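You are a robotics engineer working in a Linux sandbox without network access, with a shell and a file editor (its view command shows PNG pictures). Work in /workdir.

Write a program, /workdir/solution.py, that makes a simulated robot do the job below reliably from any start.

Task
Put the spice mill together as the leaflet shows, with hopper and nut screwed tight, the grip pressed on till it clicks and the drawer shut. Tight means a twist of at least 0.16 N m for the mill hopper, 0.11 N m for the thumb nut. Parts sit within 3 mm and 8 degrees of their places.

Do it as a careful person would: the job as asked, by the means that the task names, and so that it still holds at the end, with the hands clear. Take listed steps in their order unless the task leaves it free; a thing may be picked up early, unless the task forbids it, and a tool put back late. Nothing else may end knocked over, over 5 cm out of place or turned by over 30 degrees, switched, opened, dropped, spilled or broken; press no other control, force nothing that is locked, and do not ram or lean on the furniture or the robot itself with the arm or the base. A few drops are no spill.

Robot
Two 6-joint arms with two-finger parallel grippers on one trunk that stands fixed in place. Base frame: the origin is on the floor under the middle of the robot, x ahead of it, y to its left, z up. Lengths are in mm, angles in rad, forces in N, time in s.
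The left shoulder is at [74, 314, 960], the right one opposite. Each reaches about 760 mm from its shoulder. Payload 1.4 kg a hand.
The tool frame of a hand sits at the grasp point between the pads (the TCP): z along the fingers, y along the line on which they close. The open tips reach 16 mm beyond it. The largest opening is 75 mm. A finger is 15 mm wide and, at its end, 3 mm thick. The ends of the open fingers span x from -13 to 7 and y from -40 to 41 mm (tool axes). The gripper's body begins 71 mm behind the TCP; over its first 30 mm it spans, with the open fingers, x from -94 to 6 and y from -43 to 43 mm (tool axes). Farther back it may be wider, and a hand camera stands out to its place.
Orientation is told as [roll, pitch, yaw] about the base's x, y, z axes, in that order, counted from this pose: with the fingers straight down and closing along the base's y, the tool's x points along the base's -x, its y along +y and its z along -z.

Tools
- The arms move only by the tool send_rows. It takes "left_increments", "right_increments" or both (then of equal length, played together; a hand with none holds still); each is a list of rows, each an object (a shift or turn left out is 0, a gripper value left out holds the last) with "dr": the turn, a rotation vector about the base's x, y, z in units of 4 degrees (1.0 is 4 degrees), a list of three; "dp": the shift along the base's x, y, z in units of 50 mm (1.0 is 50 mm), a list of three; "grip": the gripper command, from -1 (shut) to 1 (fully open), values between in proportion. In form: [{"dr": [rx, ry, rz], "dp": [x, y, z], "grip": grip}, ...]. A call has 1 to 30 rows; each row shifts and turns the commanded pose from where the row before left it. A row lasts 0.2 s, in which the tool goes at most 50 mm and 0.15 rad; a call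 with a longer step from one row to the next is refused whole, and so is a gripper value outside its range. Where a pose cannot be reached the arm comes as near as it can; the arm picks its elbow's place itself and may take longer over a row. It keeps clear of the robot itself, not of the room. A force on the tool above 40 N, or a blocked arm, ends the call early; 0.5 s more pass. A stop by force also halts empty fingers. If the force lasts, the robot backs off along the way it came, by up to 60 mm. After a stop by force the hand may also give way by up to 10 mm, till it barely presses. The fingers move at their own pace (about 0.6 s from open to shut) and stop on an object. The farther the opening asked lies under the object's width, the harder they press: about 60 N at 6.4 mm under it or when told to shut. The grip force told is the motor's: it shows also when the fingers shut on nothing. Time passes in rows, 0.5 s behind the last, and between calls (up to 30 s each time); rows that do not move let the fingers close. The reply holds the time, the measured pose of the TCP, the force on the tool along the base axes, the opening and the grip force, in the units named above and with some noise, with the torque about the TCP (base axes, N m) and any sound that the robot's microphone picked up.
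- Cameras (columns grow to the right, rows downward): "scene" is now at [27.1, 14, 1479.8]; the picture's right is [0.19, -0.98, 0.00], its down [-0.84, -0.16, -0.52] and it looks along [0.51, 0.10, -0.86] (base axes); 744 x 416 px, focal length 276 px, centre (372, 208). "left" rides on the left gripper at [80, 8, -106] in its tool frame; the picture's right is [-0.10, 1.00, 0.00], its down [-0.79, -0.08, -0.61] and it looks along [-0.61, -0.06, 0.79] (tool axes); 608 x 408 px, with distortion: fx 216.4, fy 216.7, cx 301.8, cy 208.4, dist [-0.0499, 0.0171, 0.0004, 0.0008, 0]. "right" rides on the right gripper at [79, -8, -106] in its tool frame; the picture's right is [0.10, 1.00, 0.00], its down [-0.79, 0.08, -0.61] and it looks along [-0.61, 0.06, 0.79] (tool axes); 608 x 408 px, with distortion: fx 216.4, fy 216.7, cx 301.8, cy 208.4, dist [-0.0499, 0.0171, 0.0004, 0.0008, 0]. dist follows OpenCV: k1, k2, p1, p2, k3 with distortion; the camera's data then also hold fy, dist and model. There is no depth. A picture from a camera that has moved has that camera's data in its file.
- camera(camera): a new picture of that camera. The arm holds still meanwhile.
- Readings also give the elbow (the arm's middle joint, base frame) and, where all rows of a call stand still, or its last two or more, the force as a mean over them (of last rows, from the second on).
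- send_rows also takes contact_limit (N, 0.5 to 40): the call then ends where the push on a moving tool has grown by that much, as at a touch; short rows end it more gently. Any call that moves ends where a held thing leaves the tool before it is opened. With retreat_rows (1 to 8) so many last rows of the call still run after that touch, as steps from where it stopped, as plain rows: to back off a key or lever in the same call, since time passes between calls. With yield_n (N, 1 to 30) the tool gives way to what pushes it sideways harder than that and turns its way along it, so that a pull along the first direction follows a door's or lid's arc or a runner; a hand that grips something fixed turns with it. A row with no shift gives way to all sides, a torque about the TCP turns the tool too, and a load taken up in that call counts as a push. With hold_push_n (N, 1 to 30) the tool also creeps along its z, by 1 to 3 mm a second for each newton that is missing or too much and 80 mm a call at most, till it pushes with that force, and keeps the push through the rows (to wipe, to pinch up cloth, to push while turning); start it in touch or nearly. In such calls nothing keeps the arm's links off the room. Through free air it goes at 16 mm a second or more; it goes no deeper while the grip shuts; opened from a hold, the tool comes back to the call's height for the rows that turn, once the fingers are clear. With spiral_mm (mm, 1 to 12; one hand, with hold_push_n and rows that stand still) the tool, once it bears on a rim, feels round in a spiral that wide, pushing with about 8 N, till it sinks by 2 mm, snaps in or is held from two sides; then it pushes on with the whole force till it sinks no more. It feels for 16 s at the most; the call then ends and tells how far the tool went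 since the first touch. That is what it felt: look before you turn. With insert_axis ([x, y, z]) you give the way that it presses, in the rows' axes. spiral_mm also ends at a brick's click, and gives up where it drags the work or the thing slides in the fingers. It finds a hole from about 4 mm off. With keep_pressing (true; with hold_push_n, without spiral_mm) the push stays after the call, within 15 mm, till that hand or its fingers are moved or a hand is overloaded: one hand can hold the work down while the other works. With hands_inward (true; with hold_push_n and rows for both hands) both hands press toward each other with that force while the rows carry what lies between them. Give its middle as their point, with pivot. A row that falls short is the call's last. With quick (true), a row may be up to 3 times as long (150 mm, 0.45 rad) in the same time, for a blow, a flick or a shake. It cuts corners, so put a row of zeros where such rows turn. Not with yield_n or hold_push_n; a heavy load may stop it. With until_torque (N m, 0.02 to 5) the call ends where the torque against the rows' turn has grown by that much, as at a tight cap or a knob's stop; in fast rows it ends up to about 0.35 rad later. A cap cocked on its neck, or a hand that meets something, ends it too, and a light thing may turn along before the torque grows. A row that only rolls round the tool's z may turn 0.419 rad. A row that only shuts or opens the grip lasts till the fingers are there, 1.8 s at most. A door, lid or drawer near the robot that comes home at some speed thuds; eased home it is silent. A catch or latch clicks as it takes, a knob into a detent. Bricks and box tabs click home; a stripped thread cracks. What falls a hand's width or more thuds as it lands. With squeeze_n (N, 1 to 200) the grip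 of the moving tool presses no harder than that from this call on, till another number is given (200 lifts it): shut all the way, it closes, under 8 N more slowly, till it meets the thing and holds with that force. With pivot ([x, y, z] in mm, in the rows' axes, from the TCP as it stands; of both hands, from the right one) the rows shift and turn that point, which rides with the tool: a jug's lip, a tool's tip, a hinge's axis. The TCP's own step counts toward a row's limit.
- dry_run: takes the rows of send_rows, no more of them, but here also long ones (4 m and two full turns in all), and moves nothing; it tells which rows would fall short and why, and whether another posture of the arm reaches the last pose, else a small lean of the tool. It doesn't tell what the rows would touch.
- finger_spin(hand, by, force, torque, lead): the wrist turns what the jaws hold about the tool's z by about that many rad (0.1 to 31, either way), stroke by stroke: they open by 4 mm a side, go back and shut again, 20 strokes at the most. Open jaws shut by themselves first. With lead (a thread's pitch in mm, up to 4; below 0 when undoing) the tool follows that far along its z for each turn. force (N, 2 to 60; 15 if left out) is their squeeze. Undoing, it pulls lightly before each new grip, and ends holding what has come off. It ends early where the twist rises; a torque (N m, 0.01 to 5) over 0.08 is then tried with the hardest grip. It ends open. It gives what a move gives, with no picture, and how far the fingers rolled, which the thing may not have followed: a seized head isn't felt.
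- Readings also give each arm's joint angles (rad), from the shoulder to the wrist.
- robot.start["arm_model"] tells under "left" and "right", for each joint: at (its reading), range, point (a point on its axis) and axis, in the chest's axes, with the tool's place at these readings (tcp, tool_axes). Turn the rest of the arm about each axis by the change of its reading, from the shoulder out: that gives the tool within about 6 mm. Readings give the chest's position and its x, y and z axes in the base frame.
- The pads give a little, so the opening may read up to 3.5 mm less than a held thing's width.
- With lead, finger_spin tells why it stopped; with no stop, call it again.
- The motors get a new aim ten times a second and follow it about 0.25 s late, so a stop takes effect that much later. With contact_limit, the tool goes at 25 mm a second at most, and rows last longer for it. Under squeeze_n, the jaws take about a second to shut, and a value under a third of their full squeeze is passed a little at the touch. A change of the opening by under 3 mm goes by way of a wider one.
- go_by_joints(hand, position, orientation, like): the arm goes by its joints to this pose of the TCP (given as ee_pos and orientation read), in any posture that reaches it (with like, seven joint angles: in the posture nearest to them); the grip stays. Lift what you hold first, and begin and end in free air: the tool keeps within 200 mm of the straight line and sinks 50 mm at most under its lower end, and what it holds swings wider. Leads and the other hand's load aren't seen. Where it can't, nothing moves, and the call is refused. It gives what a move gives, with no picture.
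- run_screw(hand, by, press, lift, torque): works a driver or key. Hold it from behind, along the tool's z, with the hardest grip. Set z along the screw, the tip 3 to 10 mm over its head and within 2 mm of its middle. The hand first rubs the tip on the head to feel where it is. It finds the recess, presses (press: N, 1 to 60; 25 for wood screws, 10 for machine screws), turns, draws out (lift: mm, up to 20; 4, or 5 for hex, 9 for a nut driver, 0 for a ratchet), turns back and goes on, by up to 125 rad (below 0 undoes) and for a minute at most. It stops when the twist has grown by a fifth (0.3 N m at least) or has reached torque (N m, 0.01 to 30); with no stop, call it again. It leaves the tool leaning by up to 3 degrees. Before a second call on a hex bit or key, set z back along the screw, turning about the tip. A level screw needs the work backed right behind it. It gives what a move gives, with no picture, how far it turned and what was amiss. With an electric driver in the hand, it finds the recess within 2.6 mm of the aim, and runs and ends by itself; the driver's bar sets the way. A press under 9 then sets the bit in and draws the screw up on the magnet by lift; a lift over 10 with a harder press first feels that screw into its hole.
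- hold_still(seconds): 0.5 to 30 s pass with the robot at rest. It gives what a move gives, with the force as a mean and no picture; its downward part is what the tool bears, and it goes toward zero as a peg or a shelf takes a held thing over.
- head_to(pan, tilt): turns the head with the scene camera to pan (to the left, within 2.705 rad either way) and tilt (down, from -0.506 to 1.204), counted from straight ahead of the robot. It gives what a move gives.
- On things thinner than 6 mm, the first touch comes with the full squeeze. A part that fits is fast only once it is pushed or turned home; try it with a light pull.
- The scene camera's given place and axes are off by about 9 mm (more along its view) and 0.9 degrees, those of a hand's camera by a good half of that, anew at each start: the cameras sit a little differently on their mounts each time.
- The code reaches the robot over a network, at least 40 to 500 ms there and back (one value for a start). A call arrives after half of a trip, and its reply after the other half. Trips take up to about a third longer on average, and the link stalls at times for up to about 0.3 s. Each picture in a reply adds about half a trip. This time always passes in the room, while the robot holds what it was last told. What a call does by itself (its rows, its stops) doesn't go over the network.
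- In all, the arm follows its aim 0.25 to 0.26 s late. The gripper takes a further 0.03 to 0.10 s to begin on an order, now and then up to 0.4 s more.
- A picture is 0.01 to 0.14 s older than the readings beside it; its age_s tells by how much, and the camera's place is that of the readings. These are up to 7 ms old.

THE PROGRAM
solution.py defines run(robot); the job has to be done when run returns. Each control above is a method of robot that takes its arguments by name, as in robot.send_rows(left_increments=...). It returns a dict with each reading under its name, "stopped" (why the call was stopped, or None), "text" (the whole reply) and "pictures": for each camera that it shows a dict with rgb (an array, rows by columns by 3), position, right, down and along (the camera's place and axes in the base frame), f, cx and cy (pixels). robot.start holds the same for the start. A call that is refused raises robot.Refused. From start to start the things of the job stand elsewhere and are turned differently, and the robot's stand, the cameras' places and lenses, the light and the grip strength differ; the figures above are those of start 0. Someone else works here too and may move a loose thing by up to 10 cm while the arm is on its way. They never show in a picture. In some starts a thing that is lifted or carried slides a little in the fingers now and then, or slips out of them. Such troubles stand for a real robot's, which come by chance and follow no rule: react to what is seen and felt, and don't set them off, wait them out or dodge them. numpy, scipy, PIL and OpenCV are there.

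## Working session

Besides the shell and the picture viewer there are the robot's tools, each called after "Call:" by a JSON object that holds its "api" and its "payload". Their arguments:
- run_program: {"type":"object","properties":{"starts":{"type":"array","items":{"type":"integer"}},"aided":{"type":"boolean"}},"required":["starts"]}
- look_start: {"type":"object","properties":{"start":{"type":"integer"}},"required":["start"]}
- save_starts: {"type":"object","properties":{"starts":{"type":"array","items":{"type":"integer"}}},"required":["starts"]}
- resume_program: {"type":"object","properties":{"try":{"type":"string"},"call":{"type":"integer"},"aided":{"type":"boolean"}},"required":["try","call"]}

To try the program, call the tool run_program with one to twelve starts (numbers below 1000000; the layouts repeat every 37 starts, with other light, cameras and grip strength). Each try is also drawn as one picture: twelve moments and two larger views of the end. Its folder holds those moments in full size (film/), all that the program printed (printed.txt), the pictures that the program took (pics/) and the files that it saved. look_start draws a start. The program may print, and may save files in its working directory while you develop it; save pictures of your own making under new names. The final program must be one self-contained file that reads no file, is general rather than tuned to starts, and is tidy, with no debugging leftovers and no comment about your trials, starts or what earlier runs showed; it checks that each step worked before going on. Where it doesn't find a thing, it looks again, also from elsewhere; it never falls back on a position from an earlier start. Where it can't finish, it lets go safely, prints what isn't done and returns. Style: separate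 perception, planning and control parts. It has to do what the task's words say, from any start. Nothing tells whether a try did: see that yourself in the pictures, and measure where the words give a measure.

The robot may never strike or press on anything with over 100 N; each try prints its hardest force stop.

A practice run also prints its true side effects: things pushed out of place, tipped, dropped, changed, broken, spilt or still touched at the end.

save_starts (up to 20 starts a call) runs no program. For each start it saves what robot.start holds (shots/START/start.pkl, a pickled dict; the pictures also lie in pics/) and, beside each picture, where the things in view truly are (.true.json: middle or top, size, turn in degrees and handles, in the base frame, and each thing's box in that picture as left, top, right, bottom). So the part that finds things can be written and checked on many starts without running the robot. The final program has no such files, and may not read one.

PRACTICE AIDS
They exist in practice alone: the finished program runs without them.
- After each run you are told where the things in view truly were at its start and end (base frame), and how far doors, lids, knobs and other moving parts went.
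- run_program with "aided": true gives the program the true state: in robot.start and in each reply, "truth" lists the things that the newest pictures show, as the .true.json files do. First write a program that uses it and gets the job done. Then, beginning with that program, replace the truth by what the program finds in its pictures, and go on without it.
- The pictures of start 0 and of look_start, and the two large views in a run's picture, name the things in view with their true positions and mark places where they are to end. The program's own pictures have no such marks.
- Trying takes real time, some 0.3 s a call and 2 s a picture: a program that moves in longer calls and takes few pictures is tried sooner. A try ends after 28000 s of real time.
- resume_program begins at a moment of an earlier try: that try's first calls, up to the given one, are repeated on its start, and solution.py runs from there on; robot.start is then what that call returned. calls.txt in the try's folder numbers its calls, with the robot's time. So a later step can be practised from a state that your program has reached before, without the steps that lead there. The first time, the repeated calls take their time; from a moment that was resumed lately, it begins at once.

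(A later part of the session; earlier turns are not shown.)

```bash
cd /workdir && sed -n 1,554p src/p3_perception.py
```

```text
# ======================================================================================
# Perception
# ======================================================================================

# Each material's colour relative to the board: log brightness, redness and blueness,
# then the spread of these three.
PALETTE = {
    CREAM: (-0.05, 0.00, 0.00, 0.20, 0.025, 0.030),
    SLATE: (-0.33, -0.015, 0.03, 0.20, 0.025, 0.030),
    BLACK: (-1.55, -0.01, 0.06, 0.36, 0.040, 0.055),
    REDWOOD: (-1.15, 0.50, -0.25, 0.33, 0.070, 0.075),
    BEECH: (-0.70, 0.22, -0.34, 0.33, 0.050, 0.085),
    BRASS: (-1.05, 0.26, -1.00, 0.45, 0.085, 0.300),
    RED: (-1.10, 0.95, -0.07, 0.30, 0.190, 0.060),
    IRON: (-1.00, 0.01, -0.015, 0.28, 0.028, 0.038),
    STEEL: (-0.55, 0.02, -0.01, 0.20, 0.032, 0.038),
}


def colour_features(rgb, white):
    logs = np.log(rgb / white + 0.03)
    return np.stack([logs.mean(-1), logs[..., 0] - logs[..., 1], logs[..., 2] - logs[..., 1]], -1)


def camera_frame(picture):
    axes = np.array([picture["right"], picture["down"], picture["along"]], float).T
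    return pose(picture["position"], Rotation.from_matrix(axes).as_matrix())


class View:
    """A picture, the pose it was taken from, and the parts of the robot that stand in it."""

    def __init__(self, picture):
        self.rgb = np.asarray(picture["rgb"], np.float32)
        self.given = self.frame = camera_frame(picture)
        self.focal = np.array([picture["f"], picture.get("fy", picture["f"])])
        self.centre = np.array([picture["cx"], picture["cy"]])
        self.lens = np.array(picture.get("dist", np.zeros(5)), float)
        self.own_hand, self.balls = [], np.zeros((0, 4))
        self.white = self.likeness = self.plain = None

    def seen_from(self, frame):
        other = copy.copy(self)
        other.frame = frame
        return other

    def project(self, points):
        """Pixels of points in the camera's frame."""
        x, y = np.moveaxis(points[..., :2] / np.maximum(points[..., 2:], 1e-3), -1, 0)
        k1, k2, p1, p2, _ = self.lens
        r = x * x + y * y
        gain = 1 + r * (k1 + k2 * r)
        return self.centre + self.focal * np.stack([x * gain + 2 * p1 * x * y + p2 * (r + 2 * x * x),
                                                    y * gain + 2 * p2 * x * y + p1 * (r + 2 * y * y)], -1)

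    def rays(self, pixels):
        matrix = np.array([[self.focal[0], 0, self.centre[0]], [0, self.focal[1], self.centre[1]], Z])
        flat = cv2.undistortPoints(pixels.reshape(-1, 1, 2).astype(float), matrix, self.lens)[:, 0]
        return unit(np.c_[flat, np.ones(len(flat))])

    def inside(self, pixels, border=3):
        return ((pixels > border) & (pixels < np.array(self.rgb.shape[1::-1]) - 1 - border)).all(-1)

    def cast(self, things, rays):
        back = inv(self.frame)
        return cast([(shape, back @ frame) for shape, frame in things] + self.own_hand, rays)

    def open_to(self, points, others):
        """Which points, in the camera's frame, are in the picture with nothing before them."""
        seen = self.inside(self.project(points))
        rays, ranges = unit(points[seen]), norm(points[seen], axis=-1)
        clear = self.cast(others, rays)[0] > ranges
        for *centre, radius in self.balls:
            along = rays @ centre
            clear &= (np.dot(centre, centre) - along ** 2 > radius ** 2) | (along < 0) | (along > ranges)
        seen[seen] = clear
        return seen

    def free_for(self, shape, points, others):
        """Which points are open to view and not before something of this shape's colours."""
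        flat = points.reshape(-1, 3)
        behind = np.isin(self.cast(others, unit(flat))[2], shape.materials)
        return (self.open_to(flat, others) & ~behind).reshape(points.shape[:-1])

    @staticmethod
    def sample(image, pixels, method=cv2.INTER_LINEAR):
        grid = pixels.astype(np.float32).reshape(len(pixels), -1, 2)
        values = cv2.remap(image, grid, None, method, borderMode=cv2.BORDER_REPLICATE)
        return values.reshape(pixels.shape[:-1] + image.shape[2:])

    def balance(self, board, usual=None):
        """Takes the board as white, and rates every pixel's likeness to each material."""
        grid = np.mgrid[-160:161:10, -310:311:10, 0:1].reshape(3, -1).T
        points = apply(inv(self.frame) @ board, grid)
        pixels = self.project(points[self.open_to(points, [])])
        self.white = usual
        if len(pixels) > 150 or usual is None:
            colours = self.sample(self.rgb, pixels) if len(pixels) else self.rgb.reshape(-1, 3)
            ranked = colours[np.argsort(colours.sum(1))]
            self.white = np.median(ranked[len(ranked) * 6 // 10:], axis=0)
        features = colour_features(cv2.GaussianBlur(self.rgb, (0, 0), 0.6), self.white)
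        odds = np.full((len(PALETTE) + 1,) + features.shape[:2], 0.3, np.float32)
        for material, row in PALETTE.items():
            mean, spread = np.float32(row).reshape(2, 3)
            odds[material] = (1 + (((features - mean) / spread) ** 2).sum(-1) / 5) ** -4 / spread.prod()
        self.likeness = like = odds / odds.max(0)
        like[BLACK], like[IRON] = np.maximum(like[[BLACK, IRON]], 0.45 * like[[IRON, BLACK]])
        like[BRASS] = np.maximum(like[BRASS], 0.35 * like[BEECH])
        self.plain = like[[CREAM, SLATE, STEEL]].max(0)


def spread(shift, turn, axes=np.eye(3), lever=(0, 0, 0)):
    """Covariance of a step: shifts and turns along these axes, the turns about a point that
    lies `lever` short of the thing's middle."""
    mixing = np.kron(np.eye(2), axes)
    mixing[:3, 3:] = np.cross(axes.T, lever).T
    return mixing * np.r_[shift * np.ones(3), turn * np.ones(3)] ** 2 @ mixing.T


def apparent(material, facing, rays):
    """The red lacquer shows no colour of its own where it is seen at a flat angle."""
    return np.where((material == RED) & (abs((facing * rays).sum(-1)) < 0.3), UNKNOWN, material)


def outline(view, shape, frame, others):
    """Visible edge points of a thing: places in the camera's frame, pixels, normals in the
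    picture, and the materials on both sides."""
    relative = inv(view.frame) @ frame
    pixel = norm(apply(relative, shape.middle)) / view.focal[0]
    spacing = max(2.5 * pixel, shape.radius / 25)
    edges = [edge for solid in shape.solids for edge in solid.edges(inv(relative)[:3, 3], spacing)]
    points = apply(relative, np.vstack([edge[0] for edge in edges]))
    tangents = np.vstack([edge[1] for edge in edges]) @ relative[:3, :3].T
    things = [(shape, frame)] + others
    seen = view.open_to(points - 0.4 * unit(points), things)
    points, pixels = points[seen], view.project(points[seen])
    if not len(points):
        return points, pixels, pixels, np.zeros((2, 0), int)
    normals = unit(view.project(points + 0.1 * tangents[seen]) - pixels)[:, ::-1] * [1, -1]
    rays = view.rays(np.vstack([pixels - 0.8 * normals, pixels + 0.8 * normals]))
    depth, facing, material, owner, rays = (side.reshape(2, -1, *side.shape[1:])
                                            for side in (*view.cast(things, rays), rays))
    depth = np.minimum(depth, 1e6)
    real = ((material[0] != material[1]) | ((facing[0] * facing[1]).sum(1) < 0.8)
            | (abs(depth[0] - depth[1]) > 4 + 3 * pixel)) & (owner == 0).any(0)
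    real &= ~((owner > 0) & (depth < norm(points, axis=1) + 1)).any(0)
    real &= (owner[0] == owner[1]) | (material[0] != material[1])
    return points[real], pixels[real], normals[real], apparent(material, facing, rays)[:, real]


def edge_peaks(view, pixels, normals, materials, reach):
    """Along each normal: where the picture has edges, and how well each suits the materials."""
    steps = np.arange(-reach - 3, reach + 3.01, 0.5)
    line = pixels[:, None] + steps[:, None] * normals[:, None]
    aside = normals[:, None, ::-1] * [1, -1]
    profile = sum(view.sample(view.rgb, line + k * aside, cv2.INTER_CUBIC) for k in (-1, 0, 1)) / 3
    profile = ndimage.gaussian_filter1d(profile, 1.0, axis=1)
    slope = norm(profile[:, 2:] - profile[:, :-2], axis=2) / np.sqrt(3)
    before, here, after = slope[:, 3:-5], slope[:, 4:-4], slope[:, 5:-3]
    strength = (here / (0.04 * profile[:, 5:-5].mean(2) + 2.5)) ** 2
    weight = np.where((here > before) & (here >= after), strength / (1 + strength), 0)
    weight *= np.minimum(1, 2 * here / (here.max(1, keepdims=True) + 1e-6))
    width, height = np.array(view.rgb.shape[1::-1]) - 1
    columns, rows = np.moveaxis(np.clip(line.round().astype(int), 0, [width, height]), -1, 0)
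    for material, part in zip(materials, (np.s_[:, 1:-9], np.s_[:, 9:-1])):
        like = view.likeness[material[:, None], rows, columns][part]
        weight *= np.where(material[:, None] == UNKNOWN, 1, 0.3 + 0.7 * like)
    finer = 0.25 * (before - after) / np.minimum(before - 2 * here + after, -1e-6)
    return steps[5:-5] + np.clip(finer, -0.5, 0.5), weight


@dataclass
class Fit:
    """A thing's pose; `support` is the share of its edges that the pictures bear out."""
    frame: np.ndarray
    support: float = 0.0
    information: np.ndarray = None
    score: float = 0.0
    floor: float = None
    play: float = 0.0
    odds: float = 1.0


def refine(sights, frame, covariance, widths=(3, 2, 1.3, 0.9, 0.8), floor=None, give=1.4):
    """Draws a pose onto the edges in the pictures.  `sights` are (view, shape, other things);
    the pose keeps to its prior covariance and, if given, within about `give` of the floor height."""
    start, prior, body = frame, np.linalg.inv(covariance + 1e-9 * np.eye(6)), sights[0][1]
    support, information = 0.0, np.zeros((6, 6))
    for width in widths:
        middle, found = apply(frame, body.middle), []
        for view, shape, others in sights:
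            points, pixels, normals, materials = outline(view, shape, frame, others)
            if len(points):
                slope = np.stack([((view.project(points + 0.01 * axis) - pixels) * normals).sum(1)
                                  for axis in view.frame[:3, :3]], 1) / 0.01
                found.append((np.c_[slope, np.cross(apply(view.frame, points) - middle, slope)],
                              *edge_peaks(view, pixels, normals, materials, int(2.5 * width + 1.5))))
        if sum(len(rows) for rows, _, _ in found) < 8:
            return Fit(frame, 0.0, np.zeros((6, 6)))
        rows, offsets, weights = (np.vstack(column) for column in zip(*found))
        held, pull = prior.copy(), -prior @ step_between(start, frame, apply(start, body.middle))
        if floor is not None:
            held[2, 2] += give ** -2
            pull[2] += give ** -2 * (floor - apply(frame, body.corners)[:, 2].min())
        step = np.zeros(6)
        for _ in range(6):
            near = weights * np.exp(-0.5 * ((offsets - (rows @ step)[:, None]) / width) ** 2)
            total = near.sum(1) + 1e-9
            trust = total / (total + 0.12)
            weighted = rows.T * trust / (3 * width ** 2)
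            information = weighted @ rows
            step = np.linalg.solve(information + held, weighted @ ((near * offsets).sum(1) / total) + pull)
        frame, support = stepped(frame, step, middle), trust.mean()
    return Fit(frame, support, information)


class Window:
    """A small upright picture cut out around a point, to be matched with drawings of a thing."""
    HALF, SLIDE = 20, 13

    def __init__(self, view, shape, point, others, slide=SLIDE):
        self.view, self.shape, self.slide = view, shape, slide
        self.point = apply(inv(view.frame), point)
        self.cell = shape.radius / (self.HALF - 3)
        axes = rot(swing(Z, unit(self.point)))
        down, right = np.mgrid[-self.HALF - slide:self.HALF + slide + 1,
                               -self.HALF - slide:self.HALF + slide + 1] * self.cell
        self.grid = self.point + right[..., None] * axes[:, 0] + down[..., None] * axes[:, 1]
        pixels = view.project(self.grid)
        self.like = {m: view.sample(view.likeness[m], pixels) for m in shape.materials}
        self.clear = view.free_for(shape, self.grid, others).astype(np.float32)
        foreign = 1 - view.sample(view.plain, pixels)
        self.any = np.max([*self.like.values(), 0.5 * foreign], axis=0) * self.clear

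    def match(self, frame):
        """Overlap of the thing's drawing with its colours, and the pose slid to the best one."""
        size, inner = 2 * self.HALF + 1, slice(self.slide, self.slide + 2 * self.HALF + 1)
        rays = unit(self.grid[inner, inner].reshape(-1, 3))
        _, facing, material, _ = cast([(self.shape, inv(self.view.frame) @ frame)], rays)
        drawn = apparent(material, facing, rays).reshape(size, size)
        body = (material > 0).astype(np.float32).reshape(size, size)
        band = cv2.dilate(body, np.ones((7, 7), np.uint8)) - body

        def summed(image, mask):
            return cv2.matchTemplate(image, mask.astype(np.float32), cv2.TM_CCORR)

        inside = sum(summed(like * self.clear, drawn == m) for m, like in self.like.items())
        area = 0.8 * summed(self.clear, drawn > 0) + 0.2 * (drawn > 0).sum()
        shares = inside / (area + summed(self.any, band) + 1)
        row, column = np.unravel_index(shares.argmax(), shares.shape)
        ray = unit(self.view.frame[:3, :3] @ self.grid[row + self.HALF, column + self.HALF])
        return shares[row, column], ray


def overlap(view, shape, frame, others, slide=1):
    """How well the picture's colours bear out a thing at this pose."""
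    return max(Window(view, shape, apply(frame, shape.middle), others, slide).match(frame)[0], 0)


def rated(fit, view, shape, others):
    """The fit with its score, in which edges and colours count alike.  Bare steel has so little
    colour that its edges count for more."""
    share = 0.2 if shape.colour == STEEL else 0.5
    fit.score = fit.odds * fit.support ** (1 - share) * overlap(view, shape, fit.frame, others) ** share
    return fit


def right_way_up(view, part, fit, others):
    """A tube has the same outline both ways up, so its inner edges have to decide; for a crank on
    its side, the pale pin has to."""
    if part not in (ring, hopper) and not (part is crank and fit.frame[2, 2] < 0.5):
        return fit
    flip = pose(2 * (CRANK_ARM if part is crank else part.shape.middle)[2] * Z, about(0, np.pi))
    same, reverse = (refine([(view, part.shape, others)], frame, spread(1, 0.01), (2, 1.3, 0.9, 0.8))
                     for frame in (fit.frame, fit.frame @ flip))
    if reverse.support < max(max(fit.support, same.support) + 0.045, 0.6):
        return fit
    return rated(replace(fit, frame=reverse.frame, support=reverse.support), view, part.shape, others)


def standing(shape, rotation, eye, ray, floor):
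    """The pose with this rotation that stands on the floor and has its middle on the ray."""
    height = floor + ((shape.middle - shape.corners) @ rotation[2]).max()
    return pose(eye + ray * (height - eye[2]) / min(ray[2], -0.05) - rotation @ shape.middle, rotation)


def board_edge(board, point):
    """How far a point lies outside the board's nearest edge, and that edge's outward direction."""
    local = apply(inv(board), point)[:2]
    beyond = abs(local) - BOARD.high[:2]
    axis = beyond.argmax()
    return beyond[axis], board[:3, axis] * np.sign(local[axis])


def ways_to_lie(part, board, point):
    """Rotations in which a part may lie here: with the floor, the play in its tilt, and odds."""
    beyond, outward = board_edge(board, point)
    yaws = np.arange(24) * np.pi / 12
    upright = [np.eye(3)] if part.is_round else list(about(2, yaws))
    floor = BOARD_TOP if beyond < 0 else TABLE_TOP
    ways = [(rotation, floor, 0.004, 1.0) for rotation in upright]
    if part is spindle:
        in_block = norm((point - (board @ BLOCK_ON_BOARD)[:3, 3])[:2]) < 60
        ways = [(np.eye(3), floor + BLOCK_FLOOR, 0.03, 1.0 if in_block else 0.85)]
    rolled = [about(2, yaw) @ about(0, roll) for roll in part.rolls
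              for yaw in (yaws[:1] if part.is_round and roll == HEAD else yaws[::2])]
    ways += [(rotation, floor, 0.04, 0.93) for rotation in rolled]
    if -8 < beyond < part.shape.radius and part is not spindle:
        tilts = (0.2, 0.45, 0.75) + part.rolls[:part.is_round] if part is not drawer else (0.18,)
        ways += [(rot(tilt * np.cross(Z, outward)) @ rotation, TABLE_TOP, 0.12, 0.96)
                 for tilt in tilts for rotation in upright]
        ways += [(rotation, TABLE_TOP + BOARD_TOP - floor, 0.004, 0.98) for rotation in upright]
    if abs(beyond) < part.shape.radius and part in (crank, spindle, grip):
        ways += [(rot(0.15 * np.cross(Z, outward)) @ rotation, TABLE_TOP, 0.12, 0.93) for rotation in rolled]
    return ways


def blobs(view, shape, region, others, count):
    """Places in a region (frame, lowest and highest x and y) where the thing's main colour
    gathers in about the thing's size."""
    frame, low, high = region
    cell, height = max(3.0, shape.radius / 8), shape.middle[2] - 3
    grid = np.mgrid[low[0]:high[0]:cell, low[1]:high[1]:cell, height:height + 1][..., 0]
    grid = apply(frame, np.moveaxis(grid, 0, -1))
    points = apply(inv(view.frame), grid)
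    clear, pixels = view.free_for(shape, points, others), view.project(points)
    like = view.sample(view.likeness[shape.colour], pixels) * clear
    size = 0.4 * np.prod(shape.high - shape.low) ** (1 / 3) / cell
    gathered = ndimage.gaussian_filter(like, size) - ndimage.gaussian_filter(like, 2.5 * size)
    peaks = (gathered == ndimage.maximum_filter(gathered, int(2 * size) + 1)) & clear
    peaks &= gathered > max(0.03, 0.2 * gathered.max())
    return grid[peaks][np.argsort(-gathered[peaks])[:count]]


def rest_on_floor(view, shape, guess, others):
    """Draws a guess at how a thing lies onto the picture, and scores it."""
    fit = refine([(view, shape, others)], guess.frame, spread(6, (guess.play, guess.play, 0.2)),
                 floor=guess.floor)
    fit.floor, fit.play, fit.odds = guess.floor, guess.play, guess.odds
    return rated(fit, view, shape, others)


def sharpened(view, shape, fit, others):
    """From close by a thing's size tells its range, and the camera's height needn't be trusted."""
    prior = spread(12, (fit.play, fit.play, 0.2))
    fits = [refine([(view, shape, others)], fit.frame, prior, widths, fit.floor, 4)
            for widths in ((1.3, 0.9, 0.8), (4, 3, 2, 1.3, 0.9, 0.8))]
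    return max((rated(replace(fit, frame=new.frame, support=new.support), view, shape, others) for new in fits),
               key=lambda fit: fit.score)


def detect(view, shape, ways, region, others, count):
    """Searches a region for a thing; `ways(point)` says how it may lie there."""
    eye, guesses = view.frame[:3, 3], []
    for point in blobs(view, shape, region, others, count):
        window, ray, here = Window(view, shape, point, others), unit(point - eye), []
        for rotation, floor, play, odds in ways(point):
            value, slid = window.match(standing(shape, rotation, eye, ray, floor))
            here.append(Fit(standing(shape, rotation, eye, slid, floor), score=value * odds,
                            floor=floor, play=play, odds=odds))
        here.sort(key=lambda guess: -guess.score)
        tried = 12 if shape is CRANK else 5
        guesses += here[:tried] + [guess for guess in here[tried:] if guess.odds == 1][:1]
    least = 0.72 * max((guess.score for guess in guesses), default=0)
    return [rest_on_floor(view, shape, guess, others) for guess in guesses if guess.score > least]


def visibility(view, shape, frame, others):
    """The share of a thing that is open to view."""
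    return view.open_to(apply(inv(view.frame) @ frame, shape.skin(shape.radius / 2)), others).mean()


def locate(views, shape, ways, region, others, count=4):
    """The pose of a thing that all these views bear out best."""
    found = [fit for view in views for fit in detect(view, shape, ways, region, others, count)
             if within(region, apply(fit.frame, shape.middle))]
    distinct = []
    for fit in sorted(found, key=lambda fit: -fit.score):
        if len(distinct) < 7 and not any(alike(shape, fit.frame, other.frame) for other in distinct):
            distinct.append(fit)
    return max((confirmed(views, shape, fit, others) for fit in distinct),
               key=lambda fit: fit.score * (0.85 if sunk(region, shape, fit) else 1), default=Fit(None))


def sunk(region, shape, fit):
    """Whether a thing would stick in the board."""
    return fit.frame is None or SLAB.distance(apply(inv(region[0]) @ fit.frame, shape.skin(8)), 1).min() < -7


def within(region, point):
    frame, low, high = region
    local = apply(inv(frame), point)[:2]
    return (local > low - 15).all() and (local < high + 15).all()


def alike(shape, a, b):
    middles = apply(np.array([a, b]), shape.middle[None])[:, 0]
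    spin = 0 if len(shape.solids) == 1 else angle_between(a[:3, 0], b[:3, 0])
    return norm(middles[0] - middles[1]) < 6 and max(angle_between(a[:3, 2], b[:3, 2]), spin) < 0.15


def confirmed(views, shape, guess, others):
    """The guess as the best-placed view has it, with the mean score of all that can see it."""
    middle = apply(guess.frame, shape.middle)
    weights = np.array([visibility(view, shape, guess.frame, others) ** 2 * view.focal[0]
                        / norm(middle - view.frame[:3, 3]) for view in views])
    order = [index for index in np.argsort(-weights)[:3] if weights[index] > 0.1]
    if not order:
        return Fit(None)
    best = rest_on_floor(views[order[0]], shape, guess, others)
    scores = [best.score]
    for view in (views[index] for index in order[1:]):
        fit = refine([(view, shape, others)], best.frame, spread(2, 0.02), (2, 1.3, 0.9))
        scores.append(best.odds * rated(fit, view, shape, others).score)
    best.score = np.average(scores, weights=weights[order])
    return best


def track(view, shape, frame, covariance, others, slide=Window.SLIDE):
    """Finds a thing whose pose is known to within a wide covariance."""
    middle, eye = apply(frame, shape.middle), view.frame[:3, 3]
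    window = Window(view, shape, middle, others, slide)
    turns = np.linalg.cholesky(covariance[3:, 3:] + 1e-12 * np.eye(3)).T
    ray = unit(middle - eye)
    steps = [np.r_[ray * np.sqrt(ray @ covariance[:3, :3] @ ray), 0, 0, 0]]
    steps += [np.r_[0, 0, 0, turn] for turn in turns if norm(turn) > 0.03]
    guesses = []
    for step in [np.zeros(6)] + [size * step for step in steps for size in (-1.3, 1.3)]:
        guess = stepped(frame, step, middle)
        value, slid = window.match(guess)
        guesses.append((value, shifted(guess, (slid - ray) * norm(middle + step[:3] - eye))))
    guesses.sort(key=lambda guess: -guess[0])
    fits = [refine([(view, shape, others)], guess, covariance, (4, 3, 3, 2, 1.3, 0.9, 0.8))
            for _, guess in guesses[:3]]
    return max((rated(fit, view, shape, others) for fit in fits), key=lambda fit: fit.score)


def best_of(view, shape, frames, priors, others, count=2):
    """Tries many poses as they are, and refines the best; `priors(frame)` is their covariance."""
    tried = [rated(refine([(view, shape, others)], frame, np.zeros((6, 6)), (1.5,)), view, shape, others)
             for frame in frames]
    tried.sort(key=lambda fit: -fit.score * fit.support)
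    fits = [rated(refine([(view, shape, others)], fit.frame, priors(fit.frame), (2, 1.3, 0.9, 0.8)),
                  view, shape, others) for fit in tried[:count]]
    return max(fits, key=lambda fit: fit.score * fit.support)


def find_fingers(views, gaps, mount):
    """The pose of the fingers in the camera's frame, from pictures with several openings."""
    cuff = [(Shape(box((-110, 20), (-80, 80), (-90, -41), BLACK)), np.eye(4))]
    sights = [(view.seen_from(mount), fingers(gap), cuff) for view, gap in zip(views, gaps)]
    for view, _, _ in sights:
        view.own_hand = []
    fit = refine(sights, np.eye(4), spread((4, 5, 6), 0.004), (7, 6, 5, 4, 3, 2, 1.5, 1, 0.8))
    return Sighting(sights[0][0], sights[0][1], fit)


class Sighting:
    """A fit as the camera has it, with the weight that it deserves in the calibration."""

    def __init__(self, view, shape, fit, wobble=(0.7, 0.002)):
        self.given, self.middle, self.support = view.given, shape.middle, fit.support
        self.seen = inv(view.frame) @ fit.frame
        axes = np.kron(np.eye(2), view.frame[:3, :3])
        sharp = axes.T @ fit.information @ axes
        blur = spread(*wobble, lever=apply(self.seen, shape.middle))
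        values, vectors = np.linalg.eigh(sharp @ np.linalg.inv(np.eye(6) + blur @ sharp))
        self.root = np.sqrt(np.maximum(values, 0))[:, None] * vectors.T

    def misfit(self, expected):
        return self.root @ step_between(expected, self.seen, apply(self.seen, self.middle))


class Calibration:
    """Finds joint errors, camera mounts and the places of case and board that best explain
    all sightings of them."""
    MOUNT, NECK, PLACE = [4, 5, 6] + [0.005] * 3, [7] * 3 + [0.012] * 3, [30, 30, 0.05]

    def __init__(self, arms, case, board):
        self.arms, self.first = arms, {"case": case, "board": board}
        self.places, self.head = dict(self.first), np.eye(4)
        self.sightings = []
        self.scale = np.concatenate([Kinematics.SPREAD, self.MOUNT] * 2 + [self.NECK] + [self.PLACE] * 2)
        self.values = np.zeros(len(self.scale))

    def add(self, camera, thing, sighting):
        self.sightings.append((camera, thing, sighting))

    def adopt(self, values):
        blocks = iter(np.split(values * self.scale, np.cumsum([10, 6, 10, 6, 6, 3])))
        for arm in self.arms.values():
            arm.errors, step = next(blocks), next(blocks)
            arm.mount = stepped(arm.given_mount, step, arm.given_mount[:3, 3])
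        self.head = stepped(np.eye(4), next(blocks), np.zeros(3))
        for (thing, frame), (x, y, yaw) in zip(self.first.items(), blocks):
            self.places[thing] = shifted(frame, [x, y, 0]) @ spun(yaw)

    def camera(self, name, given):
        """Where a camera truly is."""
        if name not in self.arms:
            return given @ self.head
        arm = self.arms[name]
        return arm.true_pose(given @ inv(arm.given_mount)) @ arm.mount

    def misfits(self, values):
        self.adopt(values)
        return np.concatenate([values] + [
            sighting.misfit(inv(self.arms[camera].mount) if thing == "fingers"
                            else inv(self.camera(camera, sighting.given)) @ self.places[thing])
            for camera, thing, sighting in self.sightings])

    def solve(self, rounds=3):
        """Gauss-Newton steps in which sightings that disagree with the rest count for less."""
        count = len(self.values)
        for index in range(rounds):
            misfits = self.misfits(self.values)
            slopes = np.array([self.misfits(self.values + 1e-4 * nudge) - misfits
                               for nudge in np.eye(count)]).T / 1e-4
            step, weights = np.zeros(count), np.ones(len(misfits))
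            for _ in range(6):
                step = np.linalg.lstsq(slopes * weights[:, None], -misfits * weights, rcond=None)[0]
                left = ((misfits + slopes @ step)[count:].reshape(-1, 6) ** 2).sum(1)
                weights[count:] = np.repeat((1 + left / 15) ** -0.5, 6)
            self.values = self.values + step
        return norm(self.misfits(self.values)[count:].reshape(-1, 6), axis=1)


def find_board(view):
    """The board is the bright rectangle of known size on the table."""
    cell = 4.0
    grid = np.moveaxis(np.mgrid[40:900:cell, -750:850:cell, BOARD_TOP:BOARD_TOP + 1][..., 0], 0, -1)
    bright = np.log(view.sample(view.rgb.mean(2), view.project(apply(inv(view.frame), grid))) + 10)
    slopes = np.array(np.gradient(ndimage.gaussian_filter(bright, 1.5)))
    slopes /= norm(slopes, axis=0) + 0.01
    offsets = np.moveaxis(np.mgrid[-100:101, -100:101, 0:1][..., 0], 0, -1) * cell
    rotations, votes = about(2, np.radians(np.arange(-30, 31, 1.5))), []
    for rotation in rotations:
        inside = (abs(offsets @ rotation)[..., :2] < BOARD.high[:2]).all(-1).astype(float)
        votes.append(sum(cv2.filter2D(slope, -1, kernel, borderType=cv2.BORDER_CONSTANT)
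                         for slope, kernel in zip(slopes, np.gradient(inside))))
    peaks, fits = np.array(votes) == ndimage.maximum_filter(votes, 5), []
    for turn, row, column in np.argwhere(peaks)[np.argsort(-np.array(votes)[peaks])[:10]]:
        guess = pose(grid[row, column], rotations[turn])
        view.balance(guess)
        fits.append(refine([(view, BOARD, [])], guess, spread(10, 0.015), (4, 3, 2, 1.3, 0.9)))
    best = max(fits, key=lambda fit: fit.support)
    view.balance(best.frame)
    return best


def levelled(frame, height=BOARD_TOP):
    return pose([*frame[:2, 3], height], about(2, heading(frame[:3, 0])))
```

View /workdir/v/a.png

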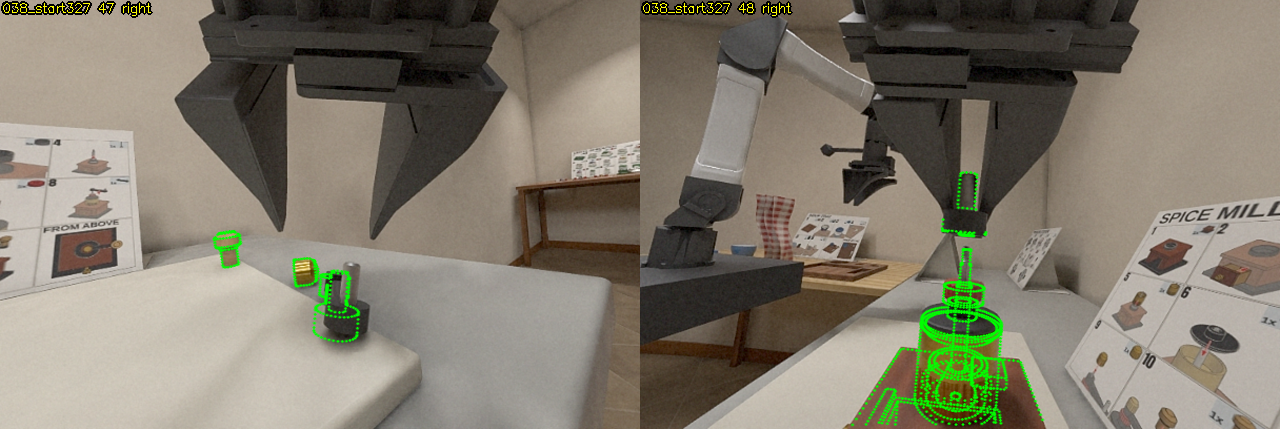

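```bash
cd /workdir && cat src/p4_planning.py
```

```text
# ======================================================================================
# Planning
# ======================================================================================

HOVER = 45.0
TURN_STEP = np.pi / 12
TURNS = np.arange(-12, 12) * TURN_STEP
EASY_PITCH = 0.55
REGRASP_COST = 3.0
NO_LOAD = np.zeros((0, 3))
CHANCE = np.random.default_rng(0)
# The robot's own stand: its plate, its mast, and the feet of the two arms.
STAND = Shape(box((-300, 176), (-480, 480), (0, 861), UNKNOWN),
              box((-300, 50), (-60, 60), (843, 1600), UNKNOWN),
              *(box((-20, 130), (y - 65, y + 65), (843, 1010), UNKNOWN) for y in (-300, 300)))
DRAWER_LANE = Shape(box((-60, 60), (-200, -52), (-20, 80), UNKNOWN))
# The drawer goes in with one corner first.  The middle of its rear end against the opening:
# how far in, how far aside and how far up it is, and the drawer's turn.
DRAWER_WAY = np.array([(-14, 4, -1, 0.17), (-1, 4, -1, 0.17), (1, -6, -1, 0.17), (4, -5, -1, 0.08),
                       (6, -4, -1, 0), (12, -2, -1, 0), (24, 0, 0, 0), (36, 0, 0, 0), (50, 0, 0, 0)])


class World:
    """Where the things are: loose parts as fits, mounted ones as poses in the case's frame.
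    `screwed` holds the angle by which each threaded part has been turned on."""

    def __init__(self):
        self.board = self.case = None
        self.loose, self.mounted, self.screwed = {}, {}, {}
        self.crank_turn = 0.0

    def things(self, *without, case=None):
        """Shapes and poses of all things but these; `case` moves the mill elsewhere."""
        case = self.case if case is None else case
        fixed = [] if self.board is None else [(LEAFLET, self.board),
                                               (BLOCK, self.board @ BLOCK_ON_BOARD)]
        fixed += [] if case is None or CASE in without else [(CASE, case)]
        placed = {part: fit.frame for part, fit in self.loose.items()}
        placed.update({part: case @ seat for part, seat in self.mounted.items()})
        return fixed + [(part.shape, frame) for part, frame in placed.items() if part not in without]

    def knows(self, part):
        return part in self.loose or part in self.mounted

    def mill(self):
        """The case with the parts that are fast in it as one shape, and what it is made of."""
        parts = [part for part in (drawer, ring, hopper, cover, collar)
                 if part in self.mounted and norm(self.mounted[part][:3, 3] - part.seat[:3, 3]) < 1]
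        return Shape(*CASE.solids, *(solid.placed(self.mounted[part]) for part in parts
                                     for solid in part.shape.solids)), [CASE] + parts

    def seat(self, part):
        return spun(self.crank_turn) @ part.seat if part in (crank, grip) else part.seat

    def droop(self, part):
        """How a part leans on its seat: the crank hangs down until the nut is tight."""
        return pose(rotation=about(1, CRANK_DROOP * (part is crank and nut not in self.mounted)))

    def on_thread(self, part):
        """The pose in the case's frame to which a part has been screwed down."""
        left = max(0.0, 1 - self.screwed[part] / part.thread.angle)
        return shifted(part.seat, left * part.thread.length * Z)

    def in_lane(self, shape, frames):
        points = apply(inv(self.case) @ frames, shape.skin(15))
        return (DRAWER_LANE.distance(points.reshape(-1, 3), 1) < 0).reshape(points.shape[:-1]).any(-1)


class Space:
    """The room that an arm has among the things and the balls that cover the other arm.
    `whim` adds chance to the costs, so that a plan that has failed is not made again."""
    MARGIN = 22.0
    # The robot itself keeps the hand off its stand, and needs less room there than the balls take.
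    STAND_RELIEF = 13.0

    def __init__(self, kin, board, things, other_arm, whim=0.0):
        self.kin, self.board, self.things, self.other_arm, self.whim = kin, board, things, other_arm, whim

    def clearances(self, q, gap, load=NO_LOAD):
        """For a stack of postures: how far arm and load are from the floor under them, and from all
        else, which includes the board's edge.  Balls far from the fingertips count as larger, as
        their place is less sure."""
        centres, radii = self.kin.balls(q, gap)
        tips = self.kin.forward(q)
        radii = radii + 0.035 * np.clip(norm(centres[0] - tips[0, :3, 3], axis=1) - 40, 0, 200)
        centres = np.concatenate([apply(tips, load), centres], 1)
        radii = np.r_[np.zeros(len(load)), radii]
        points, sizes = centres.reshape(-1, 3), np.tile(radii, len(q))

        def from_thing(shape, frame):
            gaps = shape.distance(apply(inv(frame), points), sizes + self.MARGIN) - sizes
            return gaps.reshape(len(q), -1)

        from_stand = from_thing(STAND, np.eye(4))[:, :-5]
        from_stand[:, -len(HAND_BALLS):] += self.STAND_RELIEF
        free = from_stand.min(1)
        for thing in self.things:
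            free = np.minimum(free, from_thing(*thing).min(1))
        others, other_radii = self.other_arm
        near = norm(tips[:, None, :3, 3] - others, axis=2).min(1) < 380
        if near.any():
            gaps = cdist(centres[near].reshape(-1, 3), others) - other_radii - 8
            free[near] = np.minimum(free[near], (gaps.min(1).reshape(-1, len(radii)) - radii).min(1))
        floor = (centres[..., 2] - radii - TABLE_TOP).min(1)
        if self.board is not None:
            from_board = from_thing(SLAB, self.board)
            beside = (abs(apply(inv(self.board), centres)[..., :2]) > SLAB.high[:2]).any(-1)
            floor = np.minimum(floor, from_board.min(1))
            free = np.minimum(free, np.where(beside, from_board, np.inf).min(1))
        return floor, np.minimum(free, self.MARGIN)

    def costs(self, frames, gap):
        """How awkward each tool pose is; infinite where it can't be taken."""
        q = self.kin.inverse(frames.reshape(-1, 4, 4))
        slack, costs = self.kin.slack(q), np.full(len(q), np.inf)
        reached = np.flatnonzero(slack > 0.04)
        for batch in np.array_split(reached, len(reached) // 400 + 1) if len(reached) else ():
            floor, free = self.clearances(q[batch], gap)
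            awkward = 3 * np.exp(-abs(free) / 3) + 2 * np.exp(-slack[batch] / 0.1) + 0.1 * q[batch, 5] ** 2
            costs[batch] = np.where((floor > -0.5) & (free > 1), awkward, np.inf)
        costs += self.whim * (CHANCE.random() + CHANCE.random(len(costs)) / 2)
        return costs.reshape(frames.shape[:-2])

    def route(self, start, goal, gap, load=NO_LOAD):
        """Postures that lead to the goal by straight moves of the joints, or None."""
        ends = np.array([start, goal])
        at_ends = np.minimum(*self.clearances(ends, gap, load)) - 1.5
        shares = np.linspace(0, 1, 31)[1:, None]

        def legs(a, b):
            """Length of each leg and how much too close it comes to anything."""
            q = (a[:, None] + shares * (b - a)[:, None]).reshape(-1, 6)
            free, away = np.minimum(*self.clearances(q, gap, load)), norm(q[:, None] - ends, axis=2)
            wanted, least = (np.minimum((at_ends + growth * away).min(1), most)
                             for growth, most in ((40, self.MARGIN - 1), (5, 9)))
            lack = np.where(free < least, np.inf, np.maximum(wanted - free, 0))
            return norm((a - b) * JOINT_LEVERS, axis=-1) + 50 * lack.reshape(-1, len(shares)).max(1)

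        direct = norm((start - goal) * JOINT_LEVERS)
        routes = [(legs(ends[:1], ends[1:])[0], [goal])]
        if routes[0][0] > direct + 50:
            stops = self.stops_between(ends, gap, load)
            there, onward = legs(ends[:1], stops), legs(stops, ends[1:])
            routes.append(((there + onward).min() + 50, [stops[(there + onward).argmin()], goal]))
            if min(cost for cost, _ in routes) > direct + 300:
                firsts, lasts = (np.argsort(costs + 2 * (1050 - self.kin.forward(stops)[:, 2, 3]).clip(0))[:12]
                                 for costs in (there, onward))
                a, b = np.array(list(itertools.product(firsts, lasts))).T
                costs = there[a] + legs(stops[a], stops[b]) + onward[b] + 100
                routes.append((costs.min(), [stops[a[costs.argmin()]], stops[b[costs.argmin()]], goal]))
        cost, postures = min(routes, key=lambda route: route[0])
        return postures if np.isfinite(cost) else None

    def stops_between(self, ends, gap, load):
        """Postures in free air to go by: above both ends, and strewn along the way."""
        above = shifted(self.kin.forward(ends), np.array([25, 50, 80, 120, 170])[:, None, None] * Z)
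        chance = np.random.default_rng(0)
        strewn = ends[0] + chance.uniform(-0.2, 1.2, (600, 1)).clip(0, 1) * (ends[1] - ends[0])
        strewn += chance.random((600, 1)) * chance.normal((0, -0.4, 0, 0, 0, 0), (0.2, 0.4, 0.4, 0.4, 0.3, 0.3),
                                                          (600, 6))
        above, strewn = (q[self.kin.slack(q) > 0.04] for q in (self.kin.inverse(above).reshape(-1, 6), strewn))
        return np.vstack([above, strewn[np.minimum(*self.clearances(strewn, gap, load)) > 15][:90]])

    def free_turn(self, frame, centre, gap, stretch=0.35):
        """The lowest and highest angle by which the tool can revolve about an upright line.  A
        stretched arm is hard to place, so an elbow that is little bent opens by `stretch` at most."""
        angles, limits = np.radians(np.arange(4, 200, 4)), []
        least_bend = min(0.95, self.kin.inverse(frame)[2] - stretch)
        for sign in (-1, 1):
            frames = revolved(frame, sign * angles, centre)
            free = np.isfinite(self.costs(frames, gap)) & (self.kin.inverse(frames)[:, 2] > least_bend)
            limits.append(sign * np.r_[0, angles][np.argmin(np.r_[free, False])])
        return limits


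def viewpoints(space, point, ranges):
    """Tool poses from which the hand's camera sees a point, with range, bearing and elevation."""
    options = np.array(list(itertools.product(ranges, np.arange(-1.2, 1.3, 0.3), (0.6, 0.85, 1.1),
                                              (-0.3, 0, 0.3), (-0.2, 0, 0.2))))
    reach, bearing, elevation, aside, roll = options.T
    yaw = bearing + heading(point - space.kin.base)
    eyes = point + reach[:, None] * np.c_[-np.cos(yaw) * np.cos(elevation),
                                          -np.sin(yaw) * np.cos(elevation), np.sin(elevation)]
    frames = tool(eyes, yaw + aside, np.pi / 2 - elevation - 0.25, roll) @ pose(-space.kin.mount[:3, 3])
    easy = space.costs(frames, 75) < 0.9
    return frames[easy], options[easy]


def lookout(space, point, reach, bearing):
    """The viewpoint nearest to this range and bearing, and how far off that it is."""
    frames, options = viewpoints(space, point, (reach, reach + 50, reach + 100))
    offness = norm((options - [reach, bearing, 1.0, 0, 0]) / [150, 1, 0.5, 0.6, 0.4], axis=1)
    for index in np.argsort(offness):
        eye = apply(frames[index], space.kin.mount[:3, 3])
        line = eye + np.linspace(0, 0.75, 30)[:, None] * (point - eye)
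        if all(shape.distance(apply(inv(frame), line), 20).min() > 15
               for shape, frame in space.things if shape in (CASE, LEAFLET)):
            return offness[index], frames[index]
    return np.inf, None


def calibration_views(space, point, count):
    """Viewpoints that together tell most about the errors of the arm's joints."""
    frames, options = viewpoints(space, point, (230, 290, 350))
    q, slopes = space.kin.inverse(frames), []
    for nudge in np.diag(Kinematics.SPREAD[:7]):
        offsets = nudge[:6] + nudge[6] * np.sin(q[:, 1:2]) * np.eye(6)[1]
        motion = space.kin.forward(q + offsets) @ np.linalg.inv(frames)
        slopes.append(np.c_[apply(motion, point[None])[:, 0] - point,
                            Rotation.from_matrix(motion[:, :3, :3]).as_rotvec() / 0.005])
    slopes += [np.tile(row, (len(q), 1)) for row in np.diag([10, 10, 0, 0, 0, 4])[[0, 1, 5]]]
    slopes = np.stack(slopes, -1)
    gains = slopes.swapaxes(1, 2) @ slopes
    chosen = [norm((options - [290, 0, 0.85, 0, 0]) / [200, 1, 1, 1, 1], axis=1).argmin()]
    while len(chosen) < count:
        chosen.append(np.linalg.slogdet(np.eye(10) + gains[chosen].sum(0) + gains)[1].argmax())
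    return frames[chosen[:1] + sorted(chosen[1:], key=lambda index: q[index, 5])]


@dataclass(eq=False)
class Grasp:
    """The tool's pose in a part's frame, and how far the fingers open for it."""
    hold: Hold
    pitch: float
    gap: float
    frame: np.ndarray


@dataclass
class Move:
    """One arm takes a part from one pose to another; `mounts` if that is its way into the mill."""
    part: Part
    arm: str
    grasp: Grasp
    start: np.ndarray
    end: np.ndarray
    mounts: bool
    cost: float


def grasps_of(part, spare, holds=None):
    found = []
    for hold in holds or part.holds:
        gap = min(75.0, hold.width + 2 * spare)
        balls = hand_balls(gap)
        for spin, pitch in itertools.product(hold.spins, TURNS):
            frame = pose(hold.point, about(0, hold.roll)) @ tool(0 * Z, spin, pitch) @ pose(-hold.depth * Z)
            if (part.shape.distance(apply(frame, balls[:, :3]), 60) > balls[:, 3] + 2).all():
                found.append(Grasp(hold, pitch, gap, frame))
    return found


def variants(part, frames):
    """All poses that are the same for this part, along a new last axis of the stack."""
    return frames[..., None, :, :] @ spun(TURNS if part.is_round else np.zeros(1))


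def pick_costs(space, grasps, frames, lifts, slant):
    """For each grasp and each pose of a lying part: how awkward it is to take or leave it so."""
    costs = np.full((len(grasps),) + frames.shape[:-2], np.inf)
    for row, grasp in zip(costs, grasps):
        tools = frames @ grasp.frame
        pitch = np.arctan2(-tools[..., 2, 0], -tools[..., 2, 2])
        usable = (pitch > -0.8) & (pitch < 1.1) & (abs(tools[..., 2, 1]) < slant)
        for lift in lifts:
            cost = space.costs(shifted(tools[usable], lift * Z), grasp.gap)
            row[usable] = cost if lift == lifts[0] else np.maximum(row[usable], cost)
            usable &= np.isfinite(row)
        row += 0.7 * abs(pitch - EASY_PITCH) + 2 * (pitch < -0.7) + 1.5 * abs(tools[..., 2, 1]) + grasp.hold.cost
    return costs


def run_lengths(free):
    """For each entry on a circle of turns: how many free ones lie in a row with it."""
    rolled = [[np.roll(free, way * k, -1) for k in range(free.shape[-1])] for way in (-1, 1)]
    return np.maximum(np.cumprod(rolled, 1).sum((0, 1)) - 1, 0)


def drawer_way(case, side):
    depth, aside, up, turn = DRAWER_WAY.T
    rear = pose(np.c_[-side * aside, depth - 52, drawer.seat[2, 3] + up], about(2, side * turn))
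    return case @ rear @ pose(-DRAWER.high[1] * Y)


def drawer_side(case, kin):
    """The drawer is first turned toward the line from the shoulder."""
    return np.sign(wrap(heading(case[:3, 3] - kin.base) - heading(case[:3, 1]), np.pi) + 1e-6)


def mount_costs(space, world, part, grasps):
    """For each grasp: how awkward it is to mount the part with it, and the part's pose for that."""
    if part is drawer:
        way = drawer_way(world.case, drawer_side(world.case, space.kin))
        ends, ways = way[:1], np.array([[shifted(way[0], HOVER * Z), way[0], way[4], way[6]]])
    else:
        seat = world.case @ world.seat(part)
        ends = seat @ spun(TURNS)
        ways = shifted(ends[:, None], np.array([0, part.entry / 2, part.entry + 30])[:, None] * Z)
    costs = np.array([np.full(len(ways), np.inf) if abs(grasp.pitch) > 1.4 or grasp.hold.roll
                      else space.costs(ways @ grasp.frame, grasp.gap).max(1) for grasp in grasps])
    if part.thread or part is crank:
        room = run_lengths(np.isfinite(costs))
        costs += np.where(room > 3, 16 / np.maximum(room, 1), np.inf)
    if part is crank:
        costs[:, TURNS != 0] = np.inf
    if part is grip:
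        costs += 0.8 * abs(np.sin(TURNS))
    if part is drawer:
        costs += [[0.8 * np.isinf(space.costs(way[7:] @ grasp.frame, grasp.gap)).sum()] for grasp in grasps]
    costs += np.array([[1.2 * abs(grasp.pitch - EASY_PITCH) + 3 * (grasp.pitch > 1.1)
                        + grasp.hold.cost * (1 + grasp.hold.cost)] for grasp in grasps])
    return costs.min(1), ends[costs.argmin(1)]


def rest_poses(world, part, rolls, avoid=()):
    """Poses on free spots of the board in which a part can be put down."""
    spots = apply(world.board, np.mgrid[-135:140:45, -280:290:40, 0:1].reshape(3, -1).T)
    rotations = np.concatenate([about(2, np.zeros(1) if part.is_round and roll in (0, HEAD) else TURNS)
                                @ about(0, roll) for roll in rolls])
    shape = part.shape
    offsets = -(rotations @ shape.middle) * [1, 1, 0]
    offsets[:, 2] = -(rotations[:, 2] @ shape.corners.T).min(1)
    frames = pose(spots[:, None] + offsets, rotations).reshape(-1, 4, 4)
    points = apply(frames, shape.skin(15))
    free = (abs(apply(inv(world.board), points)[..., :2]) < BOARD.high[:2] - 12).all((1, 2))
    for other, frame in world.things(part) + list(avoid):
        gaps = other.distance(apply(inv(frame), points[free].reshape(-1, 3)), 30)
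        free[free] = gaps.reshape(-1, points.shape[1]).min(1) > 24
    if part is not drawer and drawer not in world.mounted:
        free &= ~world.in_lane(shape, frames)
    frames = frames[free]
    return frames[np.random.default_rng(0).permutation(len(frames))[:500]]


def canonical(part, frame):
    """A round part's pose, spun so that its x is level."""
    return frame @ spun(np.arctan2(-frame[2, 0], frame[2, 1])) if part.is_round else frame


def rest_rolls(part, frame):
    """How a part may be put down on its way from this pose to an upright one."""
    tilt, rolls = angle_between(frame[:3, 2], Z), [] if part is spindle else [0]
    if tilt > 1:
        rolls.append(np.sign(frame[2, 1]) * SIDE if part is crank else part.rolls[0])
    if tilt > 2.2:
        rolls.append(SIDE + 0.2 if part.is_round else HEAD)
    return rolls


def plan_move(spaces, world, part, lift, mount_spaces=None, avoid=(), spare=9.0):
    """The first move on the easiest way to mount a part, putting it down in between if need be.
    Without `mount_spaces` the part is only to be set aside, clear of `avoid`."""
    grasps = grasps_of(part, spare)
    starts = variants(part, canonical(part, world.loose[part].frame))
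    picks = {arm: pick_costs(space, grasps, starts, (0, 15, lift), 0.75) for arm, space in spaces.items()}
    goals = {arm: mount_costs(space, world, part, grasps) for arm, space in (mount_spaces or {}).items()}

    def best(onward, mounts):
        moves = []
        for arm, (costs, ends) in onward.items():
            totals = picks[arm].min(1) + costs
            index = totals.argmin()
            moves.append(Move(part, arm, grasps[index], starts[picks[arm][index].argmin()],
                              ends[index], mounts, totals[index]))
        return moves

    moves = best(goals, True)
    if min((move.cost for move in moves), default=np.inf) > REGRASP_COST + 2.5:
        rolls = rest_rolls(part, starts[0])
        rests = variants(part, rest_poses(world, part, rolls, avoid)) if rolls else []
        if len(rests):
            moves += best(via_rests(spaces, grasps, rests, goals, starts[0]), False)
    move = min(moves, key=lambda move: move.cost, default=None)
    return move if move and np.isfinite(move.cost) else None


def via_rests(spaces, grasps, rests, goals, start):
    """For each arm and grasp: the cost of going on by way of a rest, and the part's pose there."""
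    tables = {arm: pick_costs(space, grasps, rests, (0, HOVER), 0.1) for arm, space in spaces.items()}
    least = {arm: table.min(2) for arm, table in tables.items()}
    toll = REGRASP_COST + norm(rests[:, 0, :3, 3] - start[:3, 3], axis=1) / 600
    to_go = {arm: goals[arm][0] if arm in goals else np.full(len(grasps), np.inf) for arm in spaces}
    onward = toll if goals else toll + np.abs(rests[:, 0, 2, 2] - 1)
    for _ in range(3 if goals else 0):
        onward = toll + np.min([(least[arm] + to_go[arm][:, None]).min(0) for arm in spaces], axis=0)
        to_go = {arm: np.minimum(to_go[arm], (least[arm] + onward).min(1)) for arm in spaces}
    found = {}
    for arm, table in tables.items():
        totals = (table + onward[:, None]).reshape(len(grasps), -1)
        found[arm] = totals.min(1), rests.reshape(-1, 4, 4)[totals.argmin(1)]
    return found


def knob_pushes():
    """Ways to set the shut fingers against the end of the drawer's knob."""
    hold, balls = Hold((0, -29, 22.6), 0, 6, cost=2.5), hand_balls(0)
    for spin, pitch in itertools.product(TURNS[::2], TURNS[12:17]):
        for frame in shifted(tool(hold.point, spin, pitch) @ pose(-hold.depth * Z), -np.arange(12)[:, None] * Y):
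            if (DRAWER.distance(apply(frame, balls[:, :3]), 60) > balls[:, 3]).all():
                yield Grasp(hold, pitch, 0, frame)
                break


def plan_shutting(spaces, case, out):
    """The arm and the grasp that best push the drawer in from this far out, and how far out that
    leaves it.  While it would droop, it is better held."""
    outs = np.linspace(out, 0, 9)
    frames = case @ shifted(drawer.seat, -outs[:, None] * Y)
    frames = np.concatenate([shifted(frames[:1], HOVER * Z), frames])
    grasps = grasps_of(drawer, 8, KNOB + drawer.holds[:1]) + list(knob_pushes())
    best = (np.inf, None, None, None)
    for (arm, space), grasp in itertools.product(spaces.items(), grasps):
        costs = np.maximum.accumulate(space.costs(frames @ grasp.frame, grasp.gap))[3:]
        costs += 0.7 * abs(grasp.pitch - EASY_PITCH) + grasp.hold.cost + 4 * (outs[2:] > 0) + outs[2:] / 10
        costs += 20 * (out > 55 and not grasp.gap)
        best = min(best, (costs.min(), arm, grasp, outs[2:][costs.argmin()]), key=lambda option: option[0])
    return best[1:]


def plan_steadying(spaces, crank_frame, turner=None):
    """Which arm turns the nut, and the tool pose with which the other one straddles the end of
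    the crank meanwhile.  Also gives the number of turn steps that this leaves to the first."""
    best = (0, None, None, None)
    seat = crank_frame @ inv(crank.seat) @ nut.seat @ spun(TURNS)
    turning = np.array([seat @ grasp.frame for grasp in grasps_of(nut, 6) if 0.5 < grasp.pitch < 1.1])
    for (name, space), (helper, helper_space) in itertools.permutations(spaces.items()):
        for turn, pitch in itertools.product(TURNS[9:16], (0.6, 0.9, 1.2)) if helper != turner else ():
            frame = crank_frame @ tool([CRANK_REACH, 0, 5], np.pi + turn, pitch) @ pose(-6 * Z)
            cost = helper_space.costs(np.array([frame, frame @ pose(-HOVER * Z)]), 36).max()
            if np.isfinite(cost):
                balls = helper_space.kin.balls(helper_space.kin.inverse(frame), 24)
                beside = Space(space.kin, space.board, space.things, balls)
                room = run_lengths(np.isfinite(beside.costs(turning, 36))).max()
                best = max(best, (room - cost - abs(turn), name, frame, beside), key=lambda option: option[0])
    return best


def plan_crank_turn(spaces, world):
    """The crank's direction: as on the leaflet, or the nearest in which the arms can work."""
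    ratings = {}
    for turn in sorted(TURNS[::2], key=abs):
        trial = copy.copy(world)
        trial.crank_turn = turn
        frame = world.case @ trial.seat(crank)
        mount = min(mount_costs(space, trial, crank, grasps_of(crank, 9))[0].min() for space in spaces.values())
        beside = {arm: Space(space.kin, space.board, space.things + [(CRANK, frame)], space.other_arm)
                  for arm, space in spaces.items()}
        ratings[turn] = min(plan_steadying(beside, frame)[0] - 7, 4 - mount) if mount < np.inf else -np.inf
        if ratings[turn] > 0:
            break
    return max(ratings, key=ratings.get)


def crank_way(world):
    """The angle that takes the crank to the leaflet's direction; from far off, by the robot's side."""
    ways = -world.crank_turn + 2 * np.pi * np.array([-1, 0, 1])
    halfway = world.case @ spun(-ways / 2) @ grip.seat
    return ways[(abs(ways) + halfway[:, 0, 3] / 100).argmin()]


def plan_swing(spaces, world):
    """The arm and the grasp on the mounted grip that take the crank farthest along its way."""
    angles = np.linspace(0, crank_way(world), 17)
    frames = world.case @ spun(angles) @ world.seat(grip)
    frames = variants(grip, np.concatenate([shifted(frames[:1], HOVER * Z), frames]))
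    best = (0, None, None)
    for (arm, space), grasp in itertools.product(spaces.items(), grasps_of(grip, 9)):
        if 0.2 < grasp.pitch < 1.1:
            costs = np.maximum.accumulate(space.costs(frames @ grasp.frame, grasp.gap))[2:]
            gains = abs(angles[1:, None]) + 1.5 - costs - abs(grasp.pitch - EASY_PITCH)
            turned = replace(grasp, frame=spun(TURNS[gains.max(0).argmax()]) @ grasp.frame)
            best = max(best, (gains.max(), arm, turned), key=lambda option: option[0])
    return best[1:]
```

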